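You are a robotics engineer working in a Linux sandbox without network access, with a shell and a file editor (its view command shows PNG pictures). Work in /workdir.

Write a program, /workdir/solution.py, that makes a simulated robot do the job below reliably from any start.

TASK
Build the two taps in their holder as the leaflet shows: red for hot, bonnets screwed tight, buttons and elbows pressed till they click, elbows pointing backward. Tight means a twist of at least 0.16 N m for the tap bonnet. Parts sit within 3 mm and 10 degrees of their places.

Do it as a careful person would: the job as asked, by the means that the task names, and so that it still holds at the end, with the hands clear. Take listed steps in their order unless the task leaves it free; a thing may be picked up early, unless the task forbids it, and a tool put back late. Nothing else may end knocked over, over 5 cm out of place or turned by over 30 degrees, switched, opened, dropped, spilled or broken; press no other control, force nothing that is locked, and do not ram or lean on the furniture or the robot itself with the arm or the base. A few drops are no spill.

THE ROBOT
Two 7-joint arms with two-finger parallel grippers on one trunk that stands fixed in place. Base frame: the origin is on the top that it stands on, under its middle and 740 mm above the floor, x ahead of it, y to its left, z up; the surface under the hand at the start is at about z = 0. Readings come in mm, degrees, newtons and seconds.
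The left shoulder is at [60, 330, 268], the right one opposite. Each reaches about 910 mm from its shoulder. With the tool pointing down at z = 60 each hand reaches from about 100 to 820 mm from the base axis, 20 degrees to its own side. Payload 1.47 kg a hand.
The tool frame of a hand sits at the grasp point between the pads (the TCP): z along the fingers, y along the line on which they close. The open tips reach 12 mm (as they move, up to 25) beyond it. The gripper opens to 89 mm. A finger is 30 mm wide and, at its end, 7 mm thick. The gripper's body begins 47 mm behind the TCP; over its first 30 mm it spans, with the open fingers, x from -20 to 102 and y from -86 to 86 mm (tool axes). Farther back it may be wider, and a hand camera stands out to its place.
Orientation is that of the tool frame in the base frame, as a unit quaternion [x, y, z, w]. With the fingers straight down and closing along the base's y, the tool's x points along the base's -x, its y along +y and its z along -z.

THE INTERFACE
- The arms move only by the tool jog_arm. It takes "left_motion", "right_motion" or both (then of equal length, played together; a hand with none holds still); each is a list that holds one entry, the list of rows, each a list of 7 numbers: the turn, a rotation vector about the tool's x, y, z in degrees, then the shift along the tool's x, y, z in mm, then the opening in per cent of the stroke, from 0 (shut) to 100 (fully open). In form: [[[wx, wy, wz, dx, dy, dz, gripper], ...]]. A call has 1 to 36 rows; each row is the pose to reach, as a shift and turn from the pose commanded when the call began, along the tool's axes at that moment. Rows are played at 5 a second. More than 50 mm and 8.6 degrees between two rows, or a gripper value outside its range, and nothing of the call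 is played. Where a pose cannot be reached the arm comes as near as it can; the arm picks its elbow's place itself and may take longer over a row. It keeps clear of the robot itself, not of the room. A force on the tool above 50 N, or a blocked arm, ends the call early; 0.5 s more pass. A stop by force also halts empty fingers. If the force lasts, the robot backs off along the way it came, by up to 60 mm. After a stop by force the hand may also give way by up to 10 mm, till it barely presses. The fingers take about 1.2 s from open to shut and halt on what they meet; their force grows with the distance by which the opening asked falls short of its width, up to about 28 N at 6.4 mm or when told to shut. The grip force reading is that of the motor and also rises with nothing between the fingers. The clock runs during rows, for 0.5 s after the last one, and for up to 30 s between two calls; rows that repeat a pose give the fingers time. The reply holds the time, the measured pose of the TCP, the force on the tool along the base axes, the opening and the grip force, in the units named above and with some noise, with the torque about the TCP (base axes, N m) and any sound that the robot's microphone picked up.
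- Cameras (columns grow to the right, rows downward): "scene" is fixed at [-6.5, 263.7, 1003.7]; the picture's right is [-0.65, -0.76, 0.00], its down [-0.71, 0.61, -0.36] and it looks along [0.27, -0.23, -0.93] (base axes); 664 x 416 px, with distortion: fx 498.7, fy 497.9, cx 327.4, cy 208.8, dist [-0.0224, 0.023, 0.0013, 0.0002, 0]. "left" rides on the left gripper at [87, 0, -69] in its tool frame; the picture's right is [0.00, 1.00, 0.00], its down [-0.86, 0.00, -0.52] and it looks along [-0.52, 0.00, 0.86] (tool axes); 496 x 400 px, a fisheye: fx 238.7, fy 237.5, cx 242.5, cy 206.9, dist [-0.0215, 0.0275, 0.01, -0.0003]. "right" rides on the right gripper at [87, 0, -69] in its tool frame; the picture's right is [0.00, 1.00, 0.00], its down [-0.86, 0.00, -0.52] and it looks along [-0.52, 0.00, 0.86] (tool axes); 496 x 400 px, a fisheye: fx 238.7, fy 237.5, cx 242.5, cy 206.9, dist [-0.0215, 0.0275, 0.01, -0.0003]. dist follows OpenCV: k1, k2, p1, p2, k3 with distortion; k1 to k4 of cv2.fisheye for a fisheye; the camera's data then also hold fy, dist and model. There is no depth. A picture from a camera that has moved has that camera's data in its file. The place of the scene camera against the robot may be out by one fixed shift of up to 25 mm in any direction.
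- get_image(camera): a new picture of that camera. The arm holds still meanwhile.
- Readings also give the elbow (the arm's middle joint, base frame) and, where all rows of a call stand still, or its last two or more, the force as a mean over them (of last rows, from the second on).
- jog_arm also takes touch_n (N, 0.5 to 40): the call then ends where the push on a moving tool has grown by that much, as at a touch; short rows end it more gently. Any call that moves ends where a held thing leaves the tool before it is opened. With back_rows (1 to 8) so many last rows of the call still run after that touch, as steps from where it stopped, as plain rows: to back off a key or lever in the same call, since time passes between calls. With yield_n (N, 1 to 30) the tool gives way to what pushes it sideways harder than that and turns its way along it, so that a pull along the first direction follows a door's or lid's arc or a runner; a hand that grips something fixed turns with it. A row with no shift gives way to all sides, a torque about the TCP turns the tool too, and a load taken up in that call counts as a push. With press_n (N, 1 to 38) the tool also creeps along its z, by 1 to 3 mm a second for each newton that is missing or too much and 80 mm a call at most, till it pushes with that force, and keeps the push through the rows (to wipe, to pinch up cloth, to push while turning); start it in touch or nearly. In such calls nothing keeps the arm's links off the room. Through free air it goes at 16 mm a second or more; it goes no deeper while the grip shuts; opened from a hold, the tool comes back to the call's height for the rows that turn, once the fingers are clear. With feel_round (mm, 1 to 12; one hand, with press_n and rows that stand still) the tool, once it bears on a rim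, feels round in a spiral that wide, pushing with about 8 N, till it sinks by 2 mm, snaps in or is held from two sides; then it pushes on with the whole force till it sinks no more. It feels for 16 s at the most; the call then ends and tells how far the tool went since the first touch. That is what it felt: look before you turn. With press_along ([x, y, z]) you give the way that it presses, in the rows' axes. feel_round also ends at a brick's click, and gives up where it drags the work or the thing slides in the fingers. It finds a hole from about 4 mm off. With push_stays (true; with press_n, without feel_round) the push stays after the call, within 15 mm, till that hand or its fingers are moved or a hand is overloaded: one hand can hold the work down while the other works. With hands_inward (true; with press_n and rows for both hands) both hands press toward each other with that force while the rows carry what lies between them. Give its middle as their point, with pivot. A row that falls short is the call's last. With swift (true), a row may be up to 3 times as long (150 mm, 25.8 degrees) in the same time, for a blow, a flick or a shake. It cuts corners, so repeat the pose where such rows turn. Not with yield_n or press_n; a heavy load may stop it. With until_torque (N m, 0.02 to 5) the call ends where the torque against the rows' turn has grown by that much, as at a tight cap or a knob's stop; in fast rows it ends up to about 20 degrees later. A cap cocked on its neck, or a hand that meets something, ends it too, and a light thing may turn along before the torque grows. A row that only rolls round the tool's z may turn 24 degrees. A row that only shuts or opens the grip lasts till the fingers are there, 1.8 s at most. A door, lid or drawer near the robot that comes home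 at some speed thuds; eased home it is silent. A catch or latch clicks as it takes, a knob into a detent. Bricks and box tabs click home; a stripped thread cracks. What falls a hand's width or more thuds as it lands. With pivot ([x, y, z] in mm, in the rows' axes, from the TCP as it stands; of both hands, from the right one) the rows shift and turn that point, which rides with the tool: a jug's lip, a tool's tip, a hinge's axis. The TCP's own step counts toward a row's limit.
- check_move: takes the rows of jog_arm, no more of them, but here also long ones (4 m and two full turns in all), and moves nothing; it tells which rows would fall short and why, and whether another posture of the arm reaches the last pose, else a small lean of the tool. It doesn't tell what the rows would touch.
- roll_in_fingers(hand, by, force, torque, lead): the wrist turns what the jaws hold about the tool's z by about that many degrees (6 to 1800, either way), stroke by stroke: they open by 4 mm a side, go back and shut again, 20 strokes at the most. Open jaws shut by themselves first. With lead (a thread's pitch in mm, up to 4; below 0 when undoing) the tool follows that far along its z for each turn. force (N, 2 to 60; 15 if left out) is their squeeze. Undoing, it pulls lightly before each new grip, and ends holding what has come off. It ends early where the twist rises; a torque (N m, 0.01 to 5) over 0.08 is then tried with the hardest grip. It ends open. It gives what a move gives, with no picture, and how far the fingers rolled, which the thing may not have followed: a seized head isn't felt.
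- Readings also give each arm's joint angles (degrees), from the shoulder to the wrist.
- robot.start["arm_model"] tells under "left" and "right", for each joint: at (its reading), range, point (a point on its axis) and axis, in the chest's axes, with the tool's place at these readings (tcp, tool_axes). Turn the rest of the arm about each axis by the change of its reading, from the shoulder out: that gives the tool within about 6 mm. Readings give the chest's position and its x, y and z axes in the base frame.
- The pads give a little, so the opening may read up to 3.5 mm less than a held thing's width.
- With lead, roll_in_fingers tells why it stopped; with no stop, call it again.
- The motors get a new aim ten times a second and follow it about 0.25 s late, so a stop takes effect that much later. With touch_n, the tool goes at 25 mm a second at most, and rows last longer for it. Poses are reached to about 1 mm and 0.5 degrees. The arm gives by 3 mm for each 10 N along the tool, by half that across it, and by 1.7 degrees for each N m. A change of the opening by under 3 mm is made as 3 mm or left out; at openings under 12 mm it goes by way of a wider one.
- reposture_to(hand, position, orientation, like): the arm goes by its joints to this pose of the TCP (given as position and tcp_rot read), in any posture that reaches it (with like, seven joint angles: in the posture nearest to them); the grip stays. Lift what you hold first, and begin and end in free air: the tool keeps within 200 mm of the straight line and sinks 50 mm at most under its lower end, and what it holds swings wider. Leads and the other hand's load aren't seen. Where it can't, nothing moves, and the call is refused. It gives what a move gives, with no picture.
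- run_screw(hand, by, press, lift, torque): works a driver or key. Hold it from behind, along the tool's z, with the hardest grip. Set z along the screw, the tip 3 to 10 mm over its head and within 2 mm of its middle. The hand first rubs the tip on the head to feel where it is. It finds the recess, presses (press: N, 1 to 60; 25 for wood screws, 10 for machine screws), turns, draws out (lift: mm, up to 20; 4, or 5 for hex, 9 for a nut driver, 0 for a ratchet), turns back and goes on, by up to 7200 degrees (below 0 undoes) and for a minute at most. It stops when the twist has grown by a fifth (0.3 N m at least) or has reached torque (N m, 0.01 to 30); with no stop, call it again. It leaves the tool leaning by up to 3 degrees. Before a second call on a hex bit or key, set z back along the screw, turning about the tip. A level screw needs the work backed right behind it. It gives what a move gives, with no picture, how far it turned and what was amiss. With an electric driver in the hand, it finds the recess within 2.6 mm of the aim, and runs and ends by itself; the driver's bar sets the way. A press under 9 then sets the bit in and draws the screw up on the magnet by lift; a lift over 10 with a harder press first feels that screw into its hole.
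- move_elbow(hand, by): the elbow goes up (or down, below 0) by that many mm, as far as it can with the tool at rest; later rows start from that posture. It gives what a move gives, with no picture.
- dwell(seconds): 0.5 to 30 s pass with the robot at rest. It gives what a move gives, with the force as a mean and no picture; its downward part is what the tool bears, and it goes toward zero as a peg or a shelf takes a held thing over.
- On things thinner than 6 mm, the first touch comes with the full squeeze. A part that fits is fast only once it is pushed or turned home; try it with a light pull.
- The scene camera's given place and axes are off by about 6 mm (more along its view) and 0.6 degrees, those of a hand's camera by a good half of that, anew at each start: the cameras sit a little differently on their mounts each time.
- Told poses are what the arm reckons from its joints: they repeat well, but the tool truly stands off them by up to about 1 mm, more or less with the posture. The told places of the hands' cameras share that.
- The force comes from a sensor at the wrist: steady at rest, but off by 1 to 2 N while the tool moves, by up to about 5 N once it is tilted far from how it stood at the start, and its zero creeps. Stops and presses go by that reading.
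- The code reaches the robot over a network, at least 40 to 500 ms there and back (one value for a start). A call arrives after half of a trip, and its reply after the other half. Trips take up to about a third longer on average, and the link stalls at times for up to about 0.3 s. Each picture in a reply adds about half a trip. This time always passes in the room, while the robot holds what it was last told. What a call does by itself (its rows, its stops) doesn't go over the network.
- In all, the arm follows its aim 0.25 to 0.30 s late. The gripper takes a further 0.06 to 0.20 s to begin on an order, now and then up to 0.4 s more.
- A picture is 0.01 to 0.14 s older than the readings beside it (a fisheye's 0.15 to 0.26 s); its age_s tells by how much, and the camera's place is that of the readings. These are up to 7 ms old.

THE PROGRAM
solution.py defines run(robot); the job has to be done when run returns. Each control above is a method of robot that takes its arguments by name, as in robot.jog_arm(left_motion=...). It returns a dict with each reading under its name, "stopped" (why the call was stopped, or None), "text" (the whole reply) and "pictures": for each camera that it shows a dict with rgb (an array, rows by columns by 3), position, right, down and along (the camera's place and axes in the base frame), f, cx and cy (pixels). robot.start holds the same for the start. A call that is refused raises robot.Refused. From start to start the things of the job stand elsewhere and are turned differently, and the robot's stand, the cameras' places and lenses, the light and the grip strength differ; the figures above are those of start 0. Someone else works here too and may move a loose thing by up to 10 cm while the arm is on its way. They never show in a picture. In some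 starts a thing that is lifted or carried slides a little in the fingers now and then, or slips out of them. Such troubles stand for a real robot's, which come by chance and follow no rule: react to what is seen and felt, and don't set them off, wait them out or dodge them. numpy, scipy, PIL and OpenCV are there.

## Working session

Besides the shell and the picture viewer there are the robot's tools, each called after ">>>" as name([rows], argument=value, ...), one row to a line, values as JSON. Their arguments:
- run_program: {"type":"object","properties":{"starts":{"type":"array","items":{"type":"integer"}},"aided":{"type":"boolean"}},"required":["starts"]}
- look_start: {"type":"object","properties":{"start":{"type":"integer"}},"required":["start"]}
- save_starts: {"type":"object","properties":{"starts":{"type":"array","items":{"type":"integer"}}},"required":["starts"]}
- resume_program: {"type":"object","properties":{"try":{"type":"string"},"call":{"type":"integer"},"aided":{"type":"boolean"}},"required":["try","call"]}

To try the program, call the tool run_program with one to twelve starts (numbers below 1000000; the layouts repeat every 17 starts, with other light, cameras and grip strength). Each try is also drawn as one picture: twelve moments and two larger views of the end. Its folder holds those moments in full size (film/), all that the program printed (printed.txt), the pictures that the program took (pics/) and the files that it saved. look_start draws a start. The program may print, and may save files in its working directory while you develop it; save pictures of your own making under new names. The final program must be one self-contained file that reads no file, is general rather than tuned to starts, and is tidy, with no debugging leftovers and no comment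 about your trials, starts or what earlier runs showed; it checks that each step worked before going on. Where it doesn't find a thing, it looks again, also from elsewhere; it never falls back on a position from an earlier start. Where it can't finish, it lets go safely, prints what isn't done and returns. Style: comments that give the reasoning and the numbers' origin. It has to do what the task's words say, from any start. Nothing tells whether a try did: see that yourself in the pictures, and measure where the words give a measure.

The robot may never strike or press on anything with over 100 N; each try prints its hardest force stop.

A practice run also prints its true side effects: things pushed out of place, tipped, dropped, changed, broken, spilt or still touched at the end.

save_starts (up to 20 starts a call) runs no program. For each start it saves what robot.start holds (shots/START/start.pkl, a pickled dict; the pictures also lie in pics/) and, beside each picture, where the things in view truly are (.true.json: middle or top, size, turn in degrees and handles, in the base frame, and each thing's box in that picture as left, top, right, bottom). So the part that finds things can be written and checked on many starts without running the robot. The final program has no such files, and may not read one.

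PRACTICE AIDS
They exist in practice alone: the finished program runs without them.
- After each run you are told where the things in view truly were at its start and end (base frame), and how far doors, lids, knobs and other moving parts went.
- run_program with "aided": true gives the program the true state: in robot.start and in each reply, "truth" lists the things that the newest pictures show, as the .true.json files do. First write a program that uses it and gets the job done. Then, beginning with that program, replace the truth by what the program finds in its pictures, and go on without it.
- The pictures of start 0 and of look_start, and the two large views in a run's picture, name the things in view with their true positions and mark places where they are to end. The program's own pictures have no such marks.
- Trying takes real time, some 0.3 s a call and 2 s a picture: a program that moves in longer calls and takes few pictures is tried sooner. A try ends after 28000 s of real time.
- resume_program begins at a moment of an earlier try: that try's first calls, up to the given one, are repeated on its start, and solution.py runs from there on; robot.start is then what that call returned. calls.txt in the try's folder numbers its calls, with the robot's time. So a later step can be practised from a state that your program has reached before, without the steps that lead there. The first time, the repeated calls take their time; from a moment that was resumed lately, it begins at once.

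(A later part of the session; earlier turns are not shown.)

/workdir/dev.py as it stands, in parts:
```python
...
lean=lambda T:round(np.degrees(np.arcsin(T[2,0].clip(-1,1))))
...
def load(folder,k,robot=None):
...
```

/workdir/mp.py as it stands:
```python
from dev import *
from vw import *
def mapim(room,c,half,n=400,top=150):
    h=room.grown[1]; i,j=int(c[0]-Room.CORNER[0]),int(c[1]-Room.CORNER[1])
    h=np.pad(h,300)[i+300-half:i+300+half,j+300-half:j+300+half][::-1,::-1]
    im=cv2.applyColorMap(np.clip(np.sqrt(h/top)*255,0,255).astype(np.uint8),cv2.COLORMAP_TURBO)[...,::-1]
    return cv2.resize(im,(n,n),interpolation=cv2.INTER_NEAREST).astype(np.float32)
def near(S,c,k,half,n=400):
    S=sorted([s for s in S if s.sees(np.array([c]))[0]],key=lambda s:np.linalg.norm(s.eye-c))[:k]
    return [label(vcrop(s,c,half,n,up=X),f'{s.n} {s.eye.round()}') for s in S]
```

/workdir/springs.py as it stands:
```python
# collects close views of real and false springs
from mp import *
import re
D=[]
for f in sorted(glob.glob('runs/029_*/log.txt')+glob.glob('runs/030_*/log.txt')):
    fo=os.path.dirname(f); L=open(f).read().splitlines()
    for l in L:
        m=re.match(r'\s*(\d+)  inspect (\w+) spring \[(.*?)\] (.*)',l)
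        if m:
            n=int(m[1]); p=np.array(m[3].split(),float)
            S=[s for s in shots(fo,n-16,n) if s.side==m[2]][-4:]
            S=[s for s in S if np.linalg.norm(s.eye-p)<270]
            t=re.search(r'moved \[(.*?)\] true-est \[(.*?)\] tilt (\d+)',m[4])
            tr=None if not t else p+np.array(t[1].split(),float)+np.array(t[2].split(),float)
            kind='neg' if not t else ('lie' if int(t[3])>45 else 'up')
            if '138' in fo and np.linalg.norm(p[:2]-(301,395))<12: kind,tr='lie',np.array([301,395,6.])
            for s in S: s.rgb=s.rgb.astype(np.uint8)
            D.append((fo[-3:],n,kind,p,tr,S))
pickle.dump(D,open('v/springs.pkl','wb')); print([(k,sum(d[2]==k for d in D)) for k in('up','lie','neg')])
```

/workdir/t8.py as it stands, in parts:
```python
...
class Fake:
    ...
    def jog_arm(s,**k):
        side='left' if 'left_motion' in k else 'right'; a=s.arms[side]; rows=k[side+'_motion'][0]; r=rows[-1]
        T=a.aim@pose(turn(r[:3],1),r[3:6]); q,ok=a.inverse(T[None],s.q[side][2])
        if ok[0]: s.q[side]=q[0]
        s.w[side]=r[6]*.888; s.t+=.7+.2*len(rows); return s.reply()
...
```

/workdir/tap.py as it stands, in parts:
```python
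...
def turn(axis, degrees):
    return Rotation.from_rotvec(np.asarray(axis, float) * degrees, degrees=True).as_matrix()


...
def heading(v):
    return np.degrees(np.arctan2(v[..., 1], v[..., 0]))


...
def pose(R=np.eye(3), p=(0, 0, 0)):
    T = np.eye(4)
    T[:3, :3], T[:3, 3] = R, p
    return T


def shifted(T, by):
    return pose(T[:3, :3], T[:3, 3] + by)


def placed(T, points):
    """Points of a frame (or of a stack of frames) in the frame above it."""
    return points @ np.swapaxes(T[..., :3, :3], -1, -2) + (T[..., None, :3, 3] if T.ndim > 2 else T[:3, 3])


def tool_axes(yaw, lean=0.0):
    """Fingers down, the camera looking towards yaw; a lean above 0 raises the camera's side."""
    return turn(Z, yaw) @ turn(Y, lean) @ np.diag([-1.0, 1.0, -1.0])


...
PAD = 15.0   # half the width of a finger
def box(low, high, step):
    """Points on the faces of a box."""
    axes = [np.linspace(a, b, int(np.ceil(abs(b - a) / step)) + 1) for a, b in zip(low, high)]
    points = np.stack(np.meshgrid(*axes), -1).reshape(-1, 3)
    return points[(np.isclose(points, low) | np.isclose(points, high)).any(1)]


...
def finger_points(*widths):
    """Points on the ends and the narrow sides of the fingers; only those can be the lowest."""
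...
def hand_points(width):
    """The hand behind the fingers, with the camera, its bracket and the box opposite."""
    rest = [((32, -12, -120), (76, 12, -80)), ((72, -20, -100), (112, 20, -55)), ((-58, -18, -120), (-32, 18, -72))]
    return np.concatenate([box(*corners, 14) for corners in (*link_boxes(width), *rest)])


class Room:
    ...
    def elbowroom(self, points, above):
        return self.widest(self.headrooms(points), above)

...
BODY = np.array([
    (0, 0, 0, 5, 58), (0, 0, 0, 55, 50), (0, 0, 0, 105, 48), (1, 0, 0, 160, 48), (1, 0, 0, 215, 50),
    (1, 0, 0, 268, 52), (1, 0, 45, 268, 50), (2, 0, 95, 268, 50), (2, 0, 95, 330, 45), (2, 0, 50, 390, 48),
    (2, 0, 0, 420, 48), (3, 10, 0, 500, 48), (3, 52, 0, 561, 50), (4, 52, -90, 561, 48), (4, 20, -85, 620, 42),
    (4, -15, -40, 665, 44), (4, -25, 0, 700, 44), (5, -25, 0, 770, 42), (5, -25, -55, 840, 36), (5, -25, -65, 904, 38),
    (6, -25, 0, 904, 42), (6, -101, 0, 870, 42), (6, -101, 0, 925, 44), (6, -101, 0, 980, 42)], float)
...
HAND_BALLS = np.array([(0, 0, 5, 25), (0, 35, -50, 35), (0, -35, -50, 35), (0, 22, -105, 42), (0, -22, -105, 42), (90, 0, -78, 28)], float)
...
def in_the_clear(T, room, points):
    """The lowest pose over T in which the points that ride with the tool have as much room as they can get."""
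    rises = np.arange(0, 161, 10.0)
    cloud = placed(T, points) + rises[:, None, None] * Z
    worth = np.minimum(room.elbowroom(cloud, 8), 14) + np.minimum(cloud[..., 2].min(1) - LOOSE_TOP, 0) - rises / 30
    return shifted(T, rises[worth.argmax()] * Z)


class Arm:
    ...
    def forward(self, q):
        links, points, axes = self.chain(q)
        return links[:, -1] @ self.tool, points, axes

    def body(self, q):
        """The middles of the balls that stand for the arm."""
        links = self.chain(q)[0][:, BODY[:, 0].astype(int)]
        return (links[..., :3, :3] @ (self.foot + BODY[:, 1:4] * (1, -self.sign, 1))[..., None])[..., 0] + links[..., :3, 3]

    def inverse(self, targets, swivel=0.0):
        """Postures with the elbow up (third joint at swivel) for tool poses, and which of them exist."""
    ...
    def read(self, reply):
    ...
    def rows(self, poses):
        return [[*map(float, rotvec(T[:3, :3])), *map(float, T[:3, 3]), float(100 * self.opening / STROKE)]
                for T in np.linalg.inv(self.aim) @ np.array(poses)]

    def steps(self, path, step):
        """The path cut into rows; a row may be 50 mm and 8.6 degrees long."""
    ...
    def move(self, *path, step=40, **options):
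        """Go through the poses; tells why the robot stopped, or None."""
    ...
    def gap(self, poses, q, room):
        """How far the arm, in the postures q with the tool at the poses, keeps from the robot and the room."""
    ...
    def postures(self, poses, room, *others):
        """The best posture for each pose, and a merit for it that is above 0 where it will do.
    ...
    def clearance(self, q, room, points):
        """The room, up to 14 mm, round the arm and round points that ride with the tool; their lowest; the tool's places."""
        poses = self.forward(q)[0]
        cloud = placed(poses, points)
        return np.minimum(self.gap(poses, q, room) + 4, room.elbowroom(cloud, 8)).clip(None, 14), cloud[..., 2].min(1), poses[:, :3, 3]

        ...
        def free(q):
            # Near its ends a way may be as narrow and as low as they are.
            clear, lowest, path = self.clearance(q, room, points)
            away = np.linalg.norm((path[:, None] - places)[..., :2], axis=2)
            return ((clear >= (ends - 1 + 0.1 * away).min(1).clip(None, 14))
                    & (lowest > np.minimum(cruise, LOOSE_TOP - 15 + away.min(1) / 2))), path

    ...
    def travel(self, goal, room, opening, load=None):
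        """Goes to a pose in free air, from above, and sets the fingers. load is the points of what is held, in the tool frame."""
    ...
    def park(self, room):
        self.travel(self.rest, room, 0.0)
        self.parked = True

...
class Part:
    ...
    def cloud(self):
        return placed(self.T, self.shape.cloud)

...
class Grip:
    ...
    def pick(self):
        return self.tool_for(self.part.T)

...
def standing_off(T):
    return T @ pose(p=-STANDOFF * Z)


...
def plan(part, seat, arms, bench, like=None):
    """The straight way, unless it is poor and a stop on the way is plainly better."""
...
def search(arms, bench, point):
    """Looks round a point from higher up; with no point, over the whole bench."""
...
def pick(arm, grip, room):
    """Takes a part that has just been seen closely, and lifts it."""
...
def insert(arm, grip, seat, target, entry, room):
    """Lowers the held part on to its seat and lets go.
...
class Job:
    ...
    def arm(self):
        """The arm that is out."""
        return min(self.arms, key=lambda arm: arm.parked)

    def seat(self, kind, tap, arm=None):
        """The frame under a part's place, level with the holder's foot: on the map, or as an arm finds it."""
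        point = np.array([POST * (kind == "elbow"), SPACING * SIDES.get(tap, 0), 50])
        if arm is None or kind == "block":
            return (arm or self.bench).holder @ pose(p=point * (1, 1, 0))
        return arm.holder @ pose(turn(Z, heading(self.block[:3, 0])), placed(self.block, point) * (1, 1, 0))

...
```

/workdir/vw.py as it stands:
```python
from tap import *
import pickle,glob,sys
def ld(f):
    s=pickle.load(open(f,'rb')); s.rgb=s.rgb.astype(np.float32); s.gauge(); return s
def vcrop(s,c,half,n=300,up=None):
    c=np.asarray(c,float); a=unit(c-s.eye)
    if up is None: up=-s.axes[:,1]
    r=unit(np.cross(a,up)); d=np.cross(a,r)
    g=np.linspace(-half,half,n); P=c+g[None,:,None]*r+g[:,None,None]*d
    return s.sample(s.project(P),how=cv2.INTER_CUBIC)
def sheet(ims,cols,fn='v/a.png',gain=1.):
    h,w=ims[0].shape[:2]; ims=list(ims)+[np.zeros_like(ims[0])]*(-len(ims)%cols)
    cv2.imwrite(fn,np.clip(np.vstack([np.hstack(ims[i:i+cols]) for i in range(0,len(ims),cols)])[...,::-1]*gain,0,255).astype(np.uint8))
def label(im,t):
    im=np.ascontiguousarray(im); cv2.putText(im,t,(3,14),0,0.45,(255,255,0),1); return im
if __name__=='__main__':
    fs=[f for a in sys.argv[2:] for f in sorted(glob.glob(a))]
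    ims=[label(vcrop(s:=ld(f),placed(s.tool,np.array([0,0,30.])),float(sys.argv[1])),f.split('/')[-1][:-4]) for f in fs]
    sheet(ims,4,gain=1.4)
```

```bash
cd /workdir
cat t8.py | head -50; cat > d.py <<'E'
from diag import *
n,job=load('runs/030_start139',2)
part=[p for p in job.bench.loose if p.kind=='seal'][0]
p=plan(part,job.seat('seal','blue'),job.arms,job.bench); arm=p.arm; g=p.grip
room=job.bench.room(without=part)
print(p.worth,arm.side,p.stop,round(heading(g.pick[:3,1])-90),lean(g.pick))
q0=arm.postures(g.pick[None],room)[0][0]
pts=np.r_[box((-PAD,-22,0),(PAD,22,25),12),hand_points(17),placed(g.held,part.shape.cloud[::7])]
for h in range(0,161,20):
    T=shifted(g.pick,h*Z); q,ex=arm.inverse(T[None],q0[2]); print(h,q[0].round(),ex,arm.gap(T[None],q,room).round(),arm.clearance(q,room,pts)[:2])
print(in_the_clear(g.pick,room,pts)[:3,3])
E
python3 d.py
```

```text
# kinematic dry run of travels with a fake robot
import tap
from tap import *
import pickle,sys,time
from t3 import setup
class Fake:
    class Refused(Exception): pass
    def __init__(s,arms): s.arms={a.side:a for a in arms}; s.q={a.side:a.q for a in arms}; s.w={a.side:0 for a in arms}; s.n=0; s.t=0; s.rep=0; s.qs=[]
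    def reply(s):
        r={'stopped':None}
        for k,a in s.arms.items():
            T=a.forward(s.q[k][None])[0][0]
            r.update({k+'_tcp_rot':Rotation.from_matrix(T[:3,:3]).as_quat(),k+'_position':T[:3,3],k+'_joint angles':s.q[k],k+'_grip_width':s.w[k],k+'_contact_force':[0,0,0]})
        s.n+=1; return r
    def reposture_to(s,hand,position,orientation,like):
        s.t+=.8+np.abs(s.q[hand]-like).max()/50; s.q[hand]=np.array(like); s.rep+=1; s.qs.append(like); return s.reply()
    def dwell(s,seconds): s.t+=seconds; return s.reply()
    def jog_arm(s,**k):
        side='left' if 'left_motion' in k else 'right'; a=s.arms[side]; rows=k[side+'_motion'][0]; r=rows[-1]
        T=a.aim@pose(turn(r[:3],1),r[3:6]); q,ok=a.inverse(T[None],s.q[side][2])
        if ok[0]: s.q[side]=q[0]
        s.w[side]=r[6]*.888; s.t+=.7+.2*len(rows); return s.reply()
Arm.look=lambda s:1
import os
if os.environ.get('V'):
    w=Arm.way
    def way(s,goal,room,points,cruise,barred):
        r=w(s,goal,room,points,cruise,barred)
        if r is None:
            np.set_printoptions(precision=0,suppress=True,linewidth=200)
            print('NOWAY',s.side,s.q,goal,s.clearance(np.array([s.q,goal]),room,points))
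            q=np.linspace(s.q,goal,20); P=s.forward(q)[0]; print(' gap',s.gap(P,q,room),'\n hand',room.elbowroom(placed(P,points),8),'\n low',placed(P,points)[...,2].min(1))
        return r
    Arm.way=way
for st in map(int,sys.argv[1:]):
    B,arms=setup(st); H=B.holder; out=[]; t0=time.time(); F=Fake(arms); tw=0
    for a in arms: a.robot=F; a.opening=a.width=0.
    for sp in sorted(B.specks,key=lambda s:-s.score)[:max(0,2-sum(p.kind=='spring' for p in B.loose))]: B.specks.remove(sp); B.loose.append(sp)
    for kind,col in STEPS:
        c=B.candidates(kind,col)
        if not c: continue
        p=c[0]; seat=H@pose(p=(POST*(kind=='elbow'),SIDES.get(col,0)*SPACING,0))
        P=plan(p,seat,arms,B); t1=time.time()
        if P.arm is not None:
            arm,g=P.arm,P.grip
            try:
                n=len(look_round(arm,B,p.middle,160,4,g.pick[:3,:3]))
                if n<4: out.append(f'{kind} {arm.side} views{n} {p.middle.round()}')
                arm.travel(standing_off(g.pick),B.room(),g.open); arm.move(g.pick); arm.fingers(0); arm.width=g.width
                B.forget(p); room=B.room(); load=placed(g.held,p.shape.cloud[::7])
4.730939488474549 left None -195 -30
0 [ 13. -22.   0. 176.  -1.  56.  -1.] [ True] [21.] (array([0.]), array([0.]))
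20 [ 13. -28.   0. 175.  -1.  63.  -1.] [ True] [26.] (array([14.]), array([19.9]))
40 [ 13. -33.   0. 174.  -1.  69.  -2.] [ True] [27.] (array([14.]), array([39.9]))
60 [ 13. -38.   0. 172.  -1.  75.  -2.] [ True] [29.] (array([14.]), array([59.9]))
80 [ 13. -41.   0. 171.  -1.  81.  -2.] [ True] [28.] (array([14.]), array([80.]))
100 [ 13. -44.   0. 168.  -1.  86.  -2.] [ True] [31.] (array([14.]), array([100.]))
120 [ 13. -46.   0. 166.  -1.  90.  -2.] [ True] [28.] (array([14.]), array([120.]))
140 [ 13. -48.   0. 163.  -1.  95.  -2.] [ True] [28.] (array([14.]), array([140.]))
160 [ 13. -49.   0. 161.  -1.  98.  -2.] [ True] [29.] (array([14.]), array([160.]))
[161.3 311.8 104.3]
```

```bash
cd /workdir && cat > solution.py <<'E'
import sys
sys.path.insert(0,'/workdir')
from dev import *
def run(robot):
    n,job=load('/workdir/runs/030_start139',2,robot)
    arm=job.arms[0]; arm.read(robot.start); arm.aim=arm.pose; arm.opening=0; room=job.bench.room()
    print(arm.q,arm.pose[:3,3],lean(arm.pose),round(heading(arm.pose[:3,1])-90),arm.gap(arm.pose[None],arm.q[None],room),arm.limits.T)
    for name,d in (('up',70*Z),('back',-70*arm.pose[:3,2]),('out',70*Z+40*X)):
        r=robot.check_move(left_motion=[arm.rows(arm.steps([shifted(arm.aim,d)],10))]); print(name,r['text'][:330])
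    print([k for k in r if 'left' not in k and 'right' not in k])
    r=robot.jog_arm(left_motion=[arm.rows(arm.steps([shifted(arm.aim,70*Z)],20))]); arm.read(r)
    print(r['text'][:300]); print(arm.q,arm.pose[:3,3],arm.gap(arm.pose[None],arm.q[None],room))
E
```

```text
(no output)
```

>>> resume_program(try="runs/030_start139", call=266)

```text
start 139: the program ran to its end; ended at 384 s after 4 calls; force stops 0; side effects: tap seal0 is still touched; picture: runs/031_start139/film.png
truly, at the start (base frame, mm): tap block middle [201.0, -121.0, 28.0], turned 179.0 degrees; valve seal middle [161.0, 312.0, 6.0], turned 104.0 degrees; red plunger middle [431.0, 327.0, 29.0], turned -31.0 degrees; spring middle [256.0, 279.0, 13.0], turned -71.0 degrees; brass washer middle [375.0, 285.0, 16.0], turned -90.0 degrees; valve seal middle [427.0, 47.0, 6.0], turned -100.0 degrees; blue plunger middle [145.0, 86.0, 23.0], turned 102.0 degrees; spring middle [354.0, -100.0, 7.0], turned -178.0 degrees; brass washer middle [375.0, 225.0, 16.0], turned -90.0 degrees; tap bonnet middle [363.0, -170.0, 12.0], turned 49.0 degrees; red push button middle [369.0, 179.0, 10.0], turned 44.0 degrees; red hose elbow middle [471.0, -276.0, 8.0], turned -119.0 degrees; tap bonnet middle [536.0, -218.0, 12.0], turned 5.0 degrees; blue push button middle [483.0, 301.0, 7.0], turned 72.0 degrees; blue hose elbow middle [401.0, -349.0, 8.0], turned -137.0 degrees; tap leaflet middle [603.0, 38.0, 133.0], turned -85.0 degrees
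truly, at the end (base frame, mm): tap block middle [320.0, 31.0, 38.0], turned -90.0 degrees; valve seal middle [161.0, 312.0, 6.0], turned 104.0 degrees; red plunger middle [431.0, 327.0, 29.0], turned -31.0 degrees; spring middle [256.0, 279.0, 13.0], turned -71.0 degrees; brass washer middle [375.0, 285.0, 16.0], turned -90.0 degrees; valve seal middle [298.0, 72.0, 44.0], turned -118.0 degrees; blue plunger middle [145.0, 86.0, 23.0], turned 102.0 degrees; spring middle [354.0, -100.0, 7.0], turned -178.0 degrees; brass washer middle [375.0, 225.0, 16.0], turned -90.0 degrees; tap bonnet middle [363.0, -170.0, 12.0], turned 49.0 degrees; red push button middle [369.0, 179.0, 10.0], turned 44.0 degrees; red hose elbow middle [471.0, -276.0, 8.0], turned -119.0 degrees; tap bonnet middle [536.0, -218.0, 12.0], turned 5.0 degrees; blue push button middle [483.0, 301.0, 7.0], turned 72.0 degrees; blue hose elbow middle [401.0, -349.0, 8.0], turned -137.0 degrees; parts board middle [348.0, 285.0, 7.0], turned -90.0 degrees
[ 12.7 -21.8   1.8 175.8  -1.8  56.   -2.9] [161.3 312.1  34.2] -30 -198 [20.5] [[-175. -116. -175.   -3. -175.  -95. -175.]
 [ 175.  118.  175.  181.  175.  178.  175.]]
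up left hand would fall short: row 1, 2, 3, 4, 5, 6, 7 (row 1: the arm would meet the robot's body; short by 10.0 mm and 0.0 degrees; no clear posture reaches the last pose from here)
back every row is in reach
out every row is in reach
['stopped', 'text', 'every row is in reach', 'pictures']
t: 383.6
left_position: [161.3, 312.1, 34.2]
left_tcp_rot: [0.953, -0.155, -0.255, -0.042]
left_contact_force: [-0.1, -0.1, 0.2]
left_wrist_torque: [0.02, -0.03, 0.0]
left_grip_width: 16.7
left_grasp_force: 28.3
left_joint angles: [12.7, -21.8, 1.8, 175.8, -1.8, 56.0, -2.9]
left_elbow: [1.0, 341.7, 
[ 12.7 -21.8   1.8 175.8  -1.8  56.   -2.9] [161.3 312.1  34.2] [20.5]
```

```bash
cd /workdir
cat > solution.py <<'E'
import sys
sys.path.insert(0,'/workdir')
from dev import *
def run(robot):
    n,job=load('/workdir/runs/030_start139',2,robot)
    L,R=job.arms; room=job.bench.room()
    for a in job.arms: a.read(robot.start); a.aim=a.pose
    L.opening=32; L.move(L.aim); L.move(standing_off(standing_off(L.aim))); L.parked=False; L.park(room)
    rng=np.random.default_rng(1); out=[]
    for arm,count,what in ((R,110,'base'),(R,45,'mast'),(R,25,'other'),(L,15,'base')):
        k=0
        while k<count:
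            c={'base':arm.foot,'mast':np.zeros(3),'other':arm.other.foot}[what]
            b=rng.uniform(-70,110) if what=='base' else rng.uniform(-100,30) if what=='mast' else rng.uniform(-80,-20)
            if arm is L: b=rng.uniform(-100,-50)
            z=rng.choice([40,40,60,90,130,180])+40*(what=='other' or arm is L); u=turn(Z,b)@X
            Rm=tool_axes(rng.uniform(-180,180),rng.uniform(-50,50)); T=pose(Rm,c+u*190+z*Z)
            if placed(T,np.r_[hand_points(30),finger_points(30)])[:,2].min()<8: continue
            if room.elbowroom(placed(T,np.r_[hand_points(30),finger_points(30)]),4)<5: continue
            q,m=arm.postures(T[None],room)
            if m[0]<.3: continue
            try:
                arm.travel(T,room,rng.choice([0,30]))
                goal=shifted(T,-u*150); rows=arm.rows(arm.steps([goal],6))
                txt=robot.check_move(**{arm.side+'_motion':[rows]})['text']
                stop=arm.move(goal,step=6,touch_n=6)
                out.append((arm.side,what,arm.q.copy(),arm.pose.copy(),arm.width,stop,txt,T)); k+=1
                arm.move(T,step=20)
            except Trouble as e: out.append(None); k+=1; arm.barred=[]
            pickle.dump(out,open('bounds.pkl','wb'))
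    print(len(out),sum(o is None for o in out))
E
```

```text
(no output)
```

>>> resume_program(try="runs/030_start139", call=266)

```text
start 139: the program ran to its end; ended at 2797 s after 1189 calls; force stops 0; side effects: none; picture: runs/032_start139/film.png
truly, at the start (base frame, mm): tap block middle [201.0, -121.0, 28.0], turned 179.0 degrees; valve seal middle [161.0, 312.0, 6.0], turned 104.0 degrees; red plunger middle [431.0, 327.0, 29.0], turned -31.0 degrees; spring middle [256.0, 279.0, 13.0], turned -71.0 degrees; brass washer middle [375.0, 285.0, 16.0], turned -90.0 degrees; valve seal middle [427.0, 47.0, 6.0], turned -100.0 degrees; blue plunger middle [145.0, 86.0, 23.0], turned 102.0 degrees; spring middle [354.0, -100.0, 7.0], turned -178.0 degrees; brass washer middle [375.0, 225.0, 16.0], turned -90.0 degrees; tap bonnet middle [363.0, -170.0, 12.0], turned 49.0 degrees; red push button middle [369.0, 179.0, 10.0], turned 44.0 degrees; red hose elbow middle [471.0, -276.0, 8.0], turned -119.0 degrees; tap bonnet middle [536.0, -218.0, 12.0], turned 5.0 degrees; blue push button middle [483.0, 301.0, 7.0], turned 72.0 degrees; blue hose elbow middle [401.0, -349.0, 8.0], turned -137.0 degrees; tap leaflet middle [603.0, 38.0, 133.0], turned -85.0 degrees
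truly, at the end (base frame, mm): tap block middle [320.0, 31.0, 38.0], turned -90.0 degrees; valve seal middle [161.0, 312.0, 6.0], turned 104.0 degrees; red plunger middle [431.0, 327.0, 29.0], turned -31.0 degrees; spring middle [256.0, 279.0, 13.0], turned -71.0 degrees; brass washer middle [375.0, 285.0, 16.0], turned -90.0 degrees; valve seal middle [298.0, 72.0, 44.0], turned -118.0 degrees; spring middle [354.0, -100.0, 7.0], turned -178.0 degrees; brass washer middle [375.0, 225.0, 16.0], turned -90.0 degrees; tap bonnet middle [363.0, -170.0, 12.0], turned 49.0 degrees; red push button middle [369.0, 179.0, 10.0], turned 44.0 degrees; red hose elbow middle [471.0, -276.0, 8.0], turned -119.0 degrees; tap bonnet middle [536.0, -218.0, 12.0], turned 5.0 degrees; blue push button middle [483.0, 301.0, 7.0], turned 72.0 degrees; blue hose elbow middle [401.0, -349.0, 8.0], turned -137.0 degrees; parts board middle [348.0, 285.0, 7.0], turned -90.0 degrees; filter housing middle [268.0, 492.0, 58.0], turned -90.0 degrees
195 3
```

```bash
cd /workdir && cat > d.py <<'E'
from mp import *
import re,collections
n,job=load('runs/030_start139',2)
O=[o for o in pickle.load(open('runs/032_start139/bounds.pkl','rb')) if o]
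A={a.side:a for a in job.arms}
why=collections.Counter((o[1],(o[5] or '')[:12],(re.search(r'row \d+: (.*?);',o[6]) or [0,o[6][:30]])[1]) for o in O); 
for k,v in why.items(): print(v,k)
rows=[]
for side,what,q,T,w,stop,txt,T0 in O:
    if stop!='fell short' or 'body' not in txt and 'other' not in txt: continue
    a=A[side]; balls=a.body(q[None])[0]; mine=np.r_[balls[BODY[:,0]>=4],placed(T,HAND_BALLS[:,:3])]; rm=np.r_[BODY[BODY[:,0]>=4,4],HAND_BALLS[:,3]]
    if what=='base': ob,ro=balls[BODY[:,0]<=2],BODY[BODY[:,0]<=2,4]
    elif what=='other': ob,ro=a.other.resting[0][0],a.other.resting[1]
    else: ob=np.c_[np.zeros((30,2)),np.arange(30)*20.]; ro=np.zeros(30)+30
    d=np.linalg.norm(mine[:,None]-ob,axis=2)-rm[:,None]-ro; i,j=np.unravel_index(d.argmin(),d.shape)
    rows.append((what,i,j,round(d.min())))
for what in('base','mast','other'):
    g=collections.defaultdict(list)
    for r in rows:
        if r[0]==what: g[r[1]].append((r[3],r[2]))
    for i in sorted(g): print(what,i,(BODY[BODY[:,0]>=4].tolist()+HAND_BALLS.tolist())[i],' '.join(f'{d}/{j}' for d,j in sorted(g[i])))
E
python3 d.py
```

```text
124 ('base', 'fell short', "the arm would meet the robot's body")
1 ('base', 'fell short', 'joint 4 at its end (1 is at the shoulder)')
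36 ('mast', 'fell short', "the arm would meet the robot's body")
8 ('mast', '', 'every row is in reach')
18 ('other', 'fell short', 'the arm would meet the other arm')
5 ('other', 'fell short', "the arm would meet the robot's body")
base 5 [5.0, -25.0, -55.0, 840.0, 36.0] 29/5
base 11 [0.0, 0.0, 5.0, 25.0] 11/3 11/3 15/1 17/0 19/3 20/3 20/3 21/0 21/0 21/3 22/0 22/1 22/2 23/0 24/0 25/0 25/2 25/3 33/2 34/2 35/1 39/1 40/2
base 12 [0.0, 35.0, -50.0, 35.0] -1/4 2/4 4/4 4/4 4/4 4/4 4/6 4/6 5/4 5/4 5/4 6/4 6/4 7/3 8/3 8/4 8/4 9/2 10/3 11/3 11/3 12/2 12/2 12/5 13/3 13/3 13/5 14/4 15/2 18/2 19/2 20/1 20/2 20/2 22/3 23/2 26/2 29/2 31/1 32/3 33/1 33/2 37/2
base 13 [0.0, -35.0, -50.0, 35.0] 0/4 1/4 4/5 6/4 7/3 7/4 7/5 7/6 8/2 8/4 9/4 9/4 9/4 11/2 12/1 12/2 13/4 20/3 23/1 31/2 32/1
base 14 [0.0, 22.0, -105.0, 42.0] 2/5 5/5
base 15 [0.0, -22.0, -105.0, 42.0] 11/5 36/5
base 16 [90.0, 0.0, -78.0, 28.0] -4/7 -2/5 -1/5 0/7 2/6 2/7 2/7 3/7 6/5 6/7 8/4 8/5 8/5 8/7 8/7 10/5 10/5 11/3 13/3 13/3 13/4 13/5 14/5 15/5 15/7 16/3 19/6 21/3 22/4 24/4 26/3 30/6
mast 6 [5.0, -25.0, -65.0, 904.0, 38.0] -4/15 0/15
mast 7 [6.0, -25.0, 0.0, 904.0, 42.0] -38/14 -28/14
mast 11 [0.0, 0.0, 5.0, 25.0] 29/3
mast 12 [0.0, 35.0, -50.0, 35.0] -29/7 -10/11
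mast 13 [0.0, -35.0, -50.0, 35.0] -50/11 -47/9 -41/9 -35/7 -31/7 -26/7 -14/4 -13/4 -12/4 -12/11 -1/5
mast 14 [0.0, 22.0, -105.0, 42.0] -47/14 -45/10 -31/10
mast 15 [0.0, -22.0, -105.0, 42.0] -50/14 -48/11 -19/8 -12/7 -10/7
mast 16 [90.0, 0.0, -78.0, 28.0] -41/9 -32/7 -27/7 -26/6 -18/10 -9/7 -8/9 1/8 9/10 14/9
other 9 [6.0, -101.0, 0.0, 925.0, 44.0] -6/8 20/8
other 10 [6.0, -101.0, 0.0, 980.0, 42.0] -7/7 -5/7 -1/7 2/7 4/7 9/7 13/7 15/7 28/7
other 11 [0.0, 0.0, 5.0, 25.0] -10/7
other 12 [0.0, 35.0, -50.0, 35.0] -3/7
other 13 [0.0, -35.0, -50.0, 35.0] -3/7 34/2
other 14 [0.0, 22.0, -105.0, 42.0] 5/7
other 15 [0.0, -22.0, -105.0, 42.0] 7/7 8/7 9/7 17/7
other 16 [90.0, 0.0, -78.0, 28.0] -4/7 -2/7 8/3
```

```bash
cd /workdir && cat > d.py <<'E'
from mp import *
import re,collections
n,job=load('runs/030_start139',2)
O=[o for o in pickle.load(open('runs/032_start139/bounds.pkl','rb')) if o]
A={a.side:a for a in job.arms}
q=np.array([12.7,-21.8,1.8,175.8,-1.8,56,-2.9]); O.append(('left','base',q,A['left'].forward(q[None])[0][0],17,'fell short','body',None))
# where the base's axis segment lies in the tool frame at the stop, and the hand's cloud round the base / mast
P=[];Q=[]
for side,what,q,T,w,stop,txt,T0 in O:
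    a=A[side]; cloud=placed(T,np.r_[hand_points(w),finger_points(w)])
    if what=='mast': Q.append(cloud); Q.append(np.concatenate([b+r*.8*np.array([X,-X,Y,-Y,Z,-Z]) for b,r in zip(a.body(q[None])[0][-6:],BODY[-6:,4])]))
    if what=='base' and 'body' in txt:
        c=(cloud-a.foot)@turn(Z,-a.sign*q[0]); c[:,1]*=-a.sign; P.append(c)
def img(pts,ax,lo,hi,s=1.3):
    im=np.full((int((hi[1]-lo[1])*s),int((hi[0]-lo[0])*s),3),255,np.float32)
    u=((pts[:,ax[0]]-lo[0])*s).astype(int); v=((hi[1]-pts[:,ax[1]])*s).astype(int); k=(u>=0)&(u<im.shape[1])&(v>=0)&(v<im.shape[0]); im[v[k],u[k]]=0
    for g in range(-400,500,50):
        for c,l in((0,lo[0]),(1,hi[1])):
            x=int(abs(g-l)*s) if (g>=l if c==0 else g<=l) else -1
            if 0<=x<im.shape[1-c]:
                (im[:,x] if c==0 else im[x])[...,1:]*=.6 if g else 0
    return im
P=np.concatenate(P);Q=np.concatenate(Q)
rz=lambda P:np.c_[np.hypot(P[:,0],P[:,1]),P[:,2]]
ims=[img(rz(P),(0,1),(0,0),(200,350)),img(Q[np.abs(Q[:,1])<25],(0,2),(-50,0),(150,350)),img(Q[np.abs(Q[:,0])<25],(1,2),(-130,0),(70,350)),img(rz(Q),(0,1),(0,0),(200,350))]
sheet(ims,4)
E
python3 d.py
```

```text
(no output)
```

View /workdir/v/a.png

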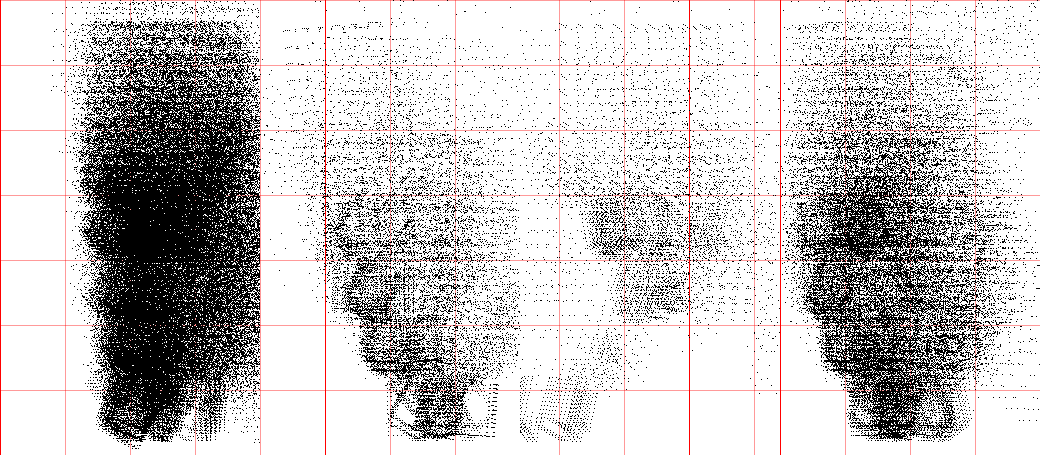

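```bash
cd /workdir && cat > d.py <<'E'
from mp import *
import re,collections
n,job=load('runs/030_start139',2)
O=[o for o in pickle.load(open('runs/032_start139/bounds.pkl','rb')) if o]
A={a.side:a for a in job.arms}
q=np.array([12.7,-21.8,1.8,175.8,-1.8,56,-2.9]); O.append(('left','base',q,A['left'].forward(q[None])[0][0],17,'fell short','body',None))
R=[]
for side,what,q,T,w,stop,txt,T0 in O:
    a=A[side]; loc=np.r_[hand_points(w),finger_points(w)]; cloud=placed(T,loc); balls=a.body(q[None])[0]
    if what=='mast' and stop:
        d=np.hypot(cloud[:,0],cloud[:,1]); out=[]
        for lo,hi in((0,45),(45,60),(60,80),(80,100),(100,130)):
            k=(cloud[:,2]>=lo)&(cloud[:,2]<hi); out.append(d[k].min() if k.any() else 999)
        R.append((out,T[:3,3].round()))
for o,p in sorted(R,key=lambda r:r[1][2])[::2]: print(np.round(o),p)
R=[]
for side,what,q,T,w,stop,txt,T0 in O:
    if what=='base' and 'body' in txt:
        a=A[side]; loc=np.r_[hand_points(w),finger_points(w)]; cloud=placed(T,loc); balls=a.body(q[None])[0]
        c=cloud-a.foot; r=np.hypot(c[:,0],c[:,1]); low=np.hypot(r,np.maximum(c[:,2]-155,0)); i=low.argmin()
        up=np.linalg.norm(cloud[:,None]-balls[3:11],axis=2)-BODY[3:11,4]; k,j=np.unravel_index(up.argmin(),up.shape)
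        wr=(np.linalg.norm(balls[17:,None]-balls[:11],axis=2)-BODY[17:,4,None]-BODY[:11,4]).min()
        R.append((low.min(),c[i,2],up.min(),j+3,wr,*loc[i],*loc[k]))
R=np.array(R); np.set_printoptions(precision=0)
print(R[-1]); far=R[R[:,2]>32]; print(len(far),np.sort(far[:,0])); print(np.percentile(R[:,0],(0,10,50,90)))
print(R[R[:,0]>84][:,[0,2,3,4,8,9,10]])
E
python3 d.py
```

```text
[70. 77. 82. 71.  6.] [ 89. -19.  39.]
[79. 35. 22. 16. 13.] [107. -21.  40.]
[71. 51. 40. 22. 20.] [90. 12. 40.]
[69. 51. 34. 29. 29.] [80. 25. 40.]
[82. 51. 42. 39. 37.] [ -18. -112.   40.]
[51. 57. 54. 52. 42.] [73. 16. 40.]
[72. 50. 37. 32. 32.] [88.  6. 40.]
[66. 56. 32. 30. 33.] [90. 30. 60.]
[75. 70. 34. 20. 20.] [ 88. -12.  60.]
[999. 999.  38.  30.   7.] [ 59. -11.  89.]
[999. 999.  35.  31.  42.] [ 60. -28.  89.]
[999. 999.  37.  37.   4.] [ 65. -21.  90.]
[999. 999. 125. 119.  12.] [127. -52.  90.]
[999. 999.  33.  35.  49.] [ 45. -47.  90.]
[999. 999. 999. 999.  19.] [ 32. -36. 130.]
[999. 999. 999. 999.  36.] [ 58. -60. 130.]
[999 999 999 999 999] [ 12. -44. 180.]
[999 999 999 999 999] [  0. -64. 180.]
[ 76.  20.  46.   3.  65. -15.  16.  25. -58.  18. -72.]
25 [64. 66. 67. 68. 71. 72. 73. 74. 75. 76. 77. 77. 78. 78. 78. 78. 79. 80. 80. 80. 81. 82. 83. 83. 85.]
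[54. 60. 74. 87.]
[[  92.    2.    5.  111.  112.  -20.  -55.]
 [  98.   16.    5.   84.  112.   20.  -55.]
 [  97.   -4.    6.  101.  112.  -20.  -55.]
 [  84.    5.    4.   59.  -32.   54.  -47.]
 [  88.    7.    6.   51.  -32.   54.  -86.]
 [  86.   14.    5.   72.   32.   54.  -60.]
 [  87.   -8.    5.   91.  112.   20.  -55.]
 [  90.   -1.    4.   70.  112.   20.  -55.]
 [  90.    1.    4.   72.  112.   20.  -55.]
 [  85.   10.    4.   70.   32.   54.  -47.]
 [  86.    6.    5.   42.   32.   54.  -98.]
 [  85.   44.    3.   57.  -58.   18.  -72.]
 [  87.    7.    4.   61.  -32.  -54.  -47.]
 [  96.   13.    5.   57.   99.   20. -100.]
 [ 132.  -10.    5.   98.  112.   20.  -55.]
 [ 108.    5.    5.   73.  -32.  -54.  -47.]
 [  94.   16.    5.   61.  -58.   -6.  -84.]
 [  88.    4.    5.   84.  -32.  -54.  -47.]
 [ 120.    8.    5.   52.  -32.  -54.  -86.]]
```

```bash
cd /workdir
cat > d.py <<'E'
from mp import *
import tap
tr={136:(511,26,-87),137:(591,-9,-90),138:(614,-28,-88),139:(603,38,-85),140:(558,28,-93),142:(620,-128,-89),146:(536,-103,-90),147:(587,25,-93),148:(566,-62,-85)}
for s,(x,y,a) in tr.items():
    c=pickle.load(open(f'runs/030_start{s}/clutter.pkl','rb'))[0]; l=(c-(x,y,0))@turn(Z,a+90); k=l[:,0]<60
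    print(s,l[:,0].min().round(),l[k,1].min().round(),l[k,1].max().round(),np.percentile((l[:,2]/1.428-l[:,0])[l[:,2]<250],50).round(),end=' | ')
n,job=load('runs/030_start139',2)
O=[o for o in pickle.load(open('runs/032_start139/bounds.pkl','rb')) if o and o[1]!='mast' and ('body' in o[6] or 'other' in o[6])]
A={a.side:a for a in job.arms}
q=np.array([12.7,-21.8,1.8,175.8,-1.8,56,-2.9]); O.append(('left','base',q,A['left'].forward(q[None])[0][0],17,'fell short','body',None))
def gaps(base,hand):
    B=BODY.copy(); B[:8,4]=base; out=[]
    for side,what,q,T,w,*_ in O:
        a=A[side]; b=a.body(q[None])[0]; m=np.r_[b[17:],placed(T,hand[:,:3])]; rm=np.r_[B[17:,4],hand[:,3]]
        o=b[:11] if what=='base' else a.other.resting[0][0][:11]
        out.append((np.linalg.norm(m[:,None]-o,axis=2)-rm[:,None]-B[:11,4]).min())
    return np.array(out)
print(); np.set_printoptions(precision=0)
H=np.array([(0,0,8,27),(0,35,-45,32),(0,-35,-45,32),(0,22,-105,42),(0,-22,-105,42),(92,0,-78,28),(-42,0,-95,24)],float)
def f(x):
    h=H.copy(); h[:,3]+=x[[8,9,9,10,10,11,12]]; return gaps(BODY[:8,4]+x[:8],h)
x=optimize.least_squares(lambda x:np.r_[f(x)-6,x*.4],np.zeros(13),loss='soft_l1',f_scale=4).x
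print(x,np.percentile(f(x),(0,10,50,75,90,97)),f(x)[-1],'old',np.percentile(gaps(BODY[:8,4],HAND_BALLS),(0,10,50,75,90,97)))
E
python3 d.py
```

```text
136 -117.0 -224.0 220.0 119.0 | 137 -112.0 -225.0 219.0 114.0 | 138 -112.0 -220.0 224.0 114.0 | 139 -115.0 -223.0 224.0 113.0 | 140 -115.0 -221.0 223.0 117.0 | 142 -113.0 -225.0 219.0 115.0 | 146 -119.0 -221.0 226.0 117.0 | 147 -116.0 -222.0 222.0 118.0 | 148 -113.0 -222.0 222.0 115.0 | 
[  0.  19.  10.   5.   1.   2.   4. -12.   4.   0.  -4.   1.   1.] [-12.  -1.   6.   9.  13.  15.] 2.360676563816213 old [-10.   1.  11.  20.  29.  35.]
```

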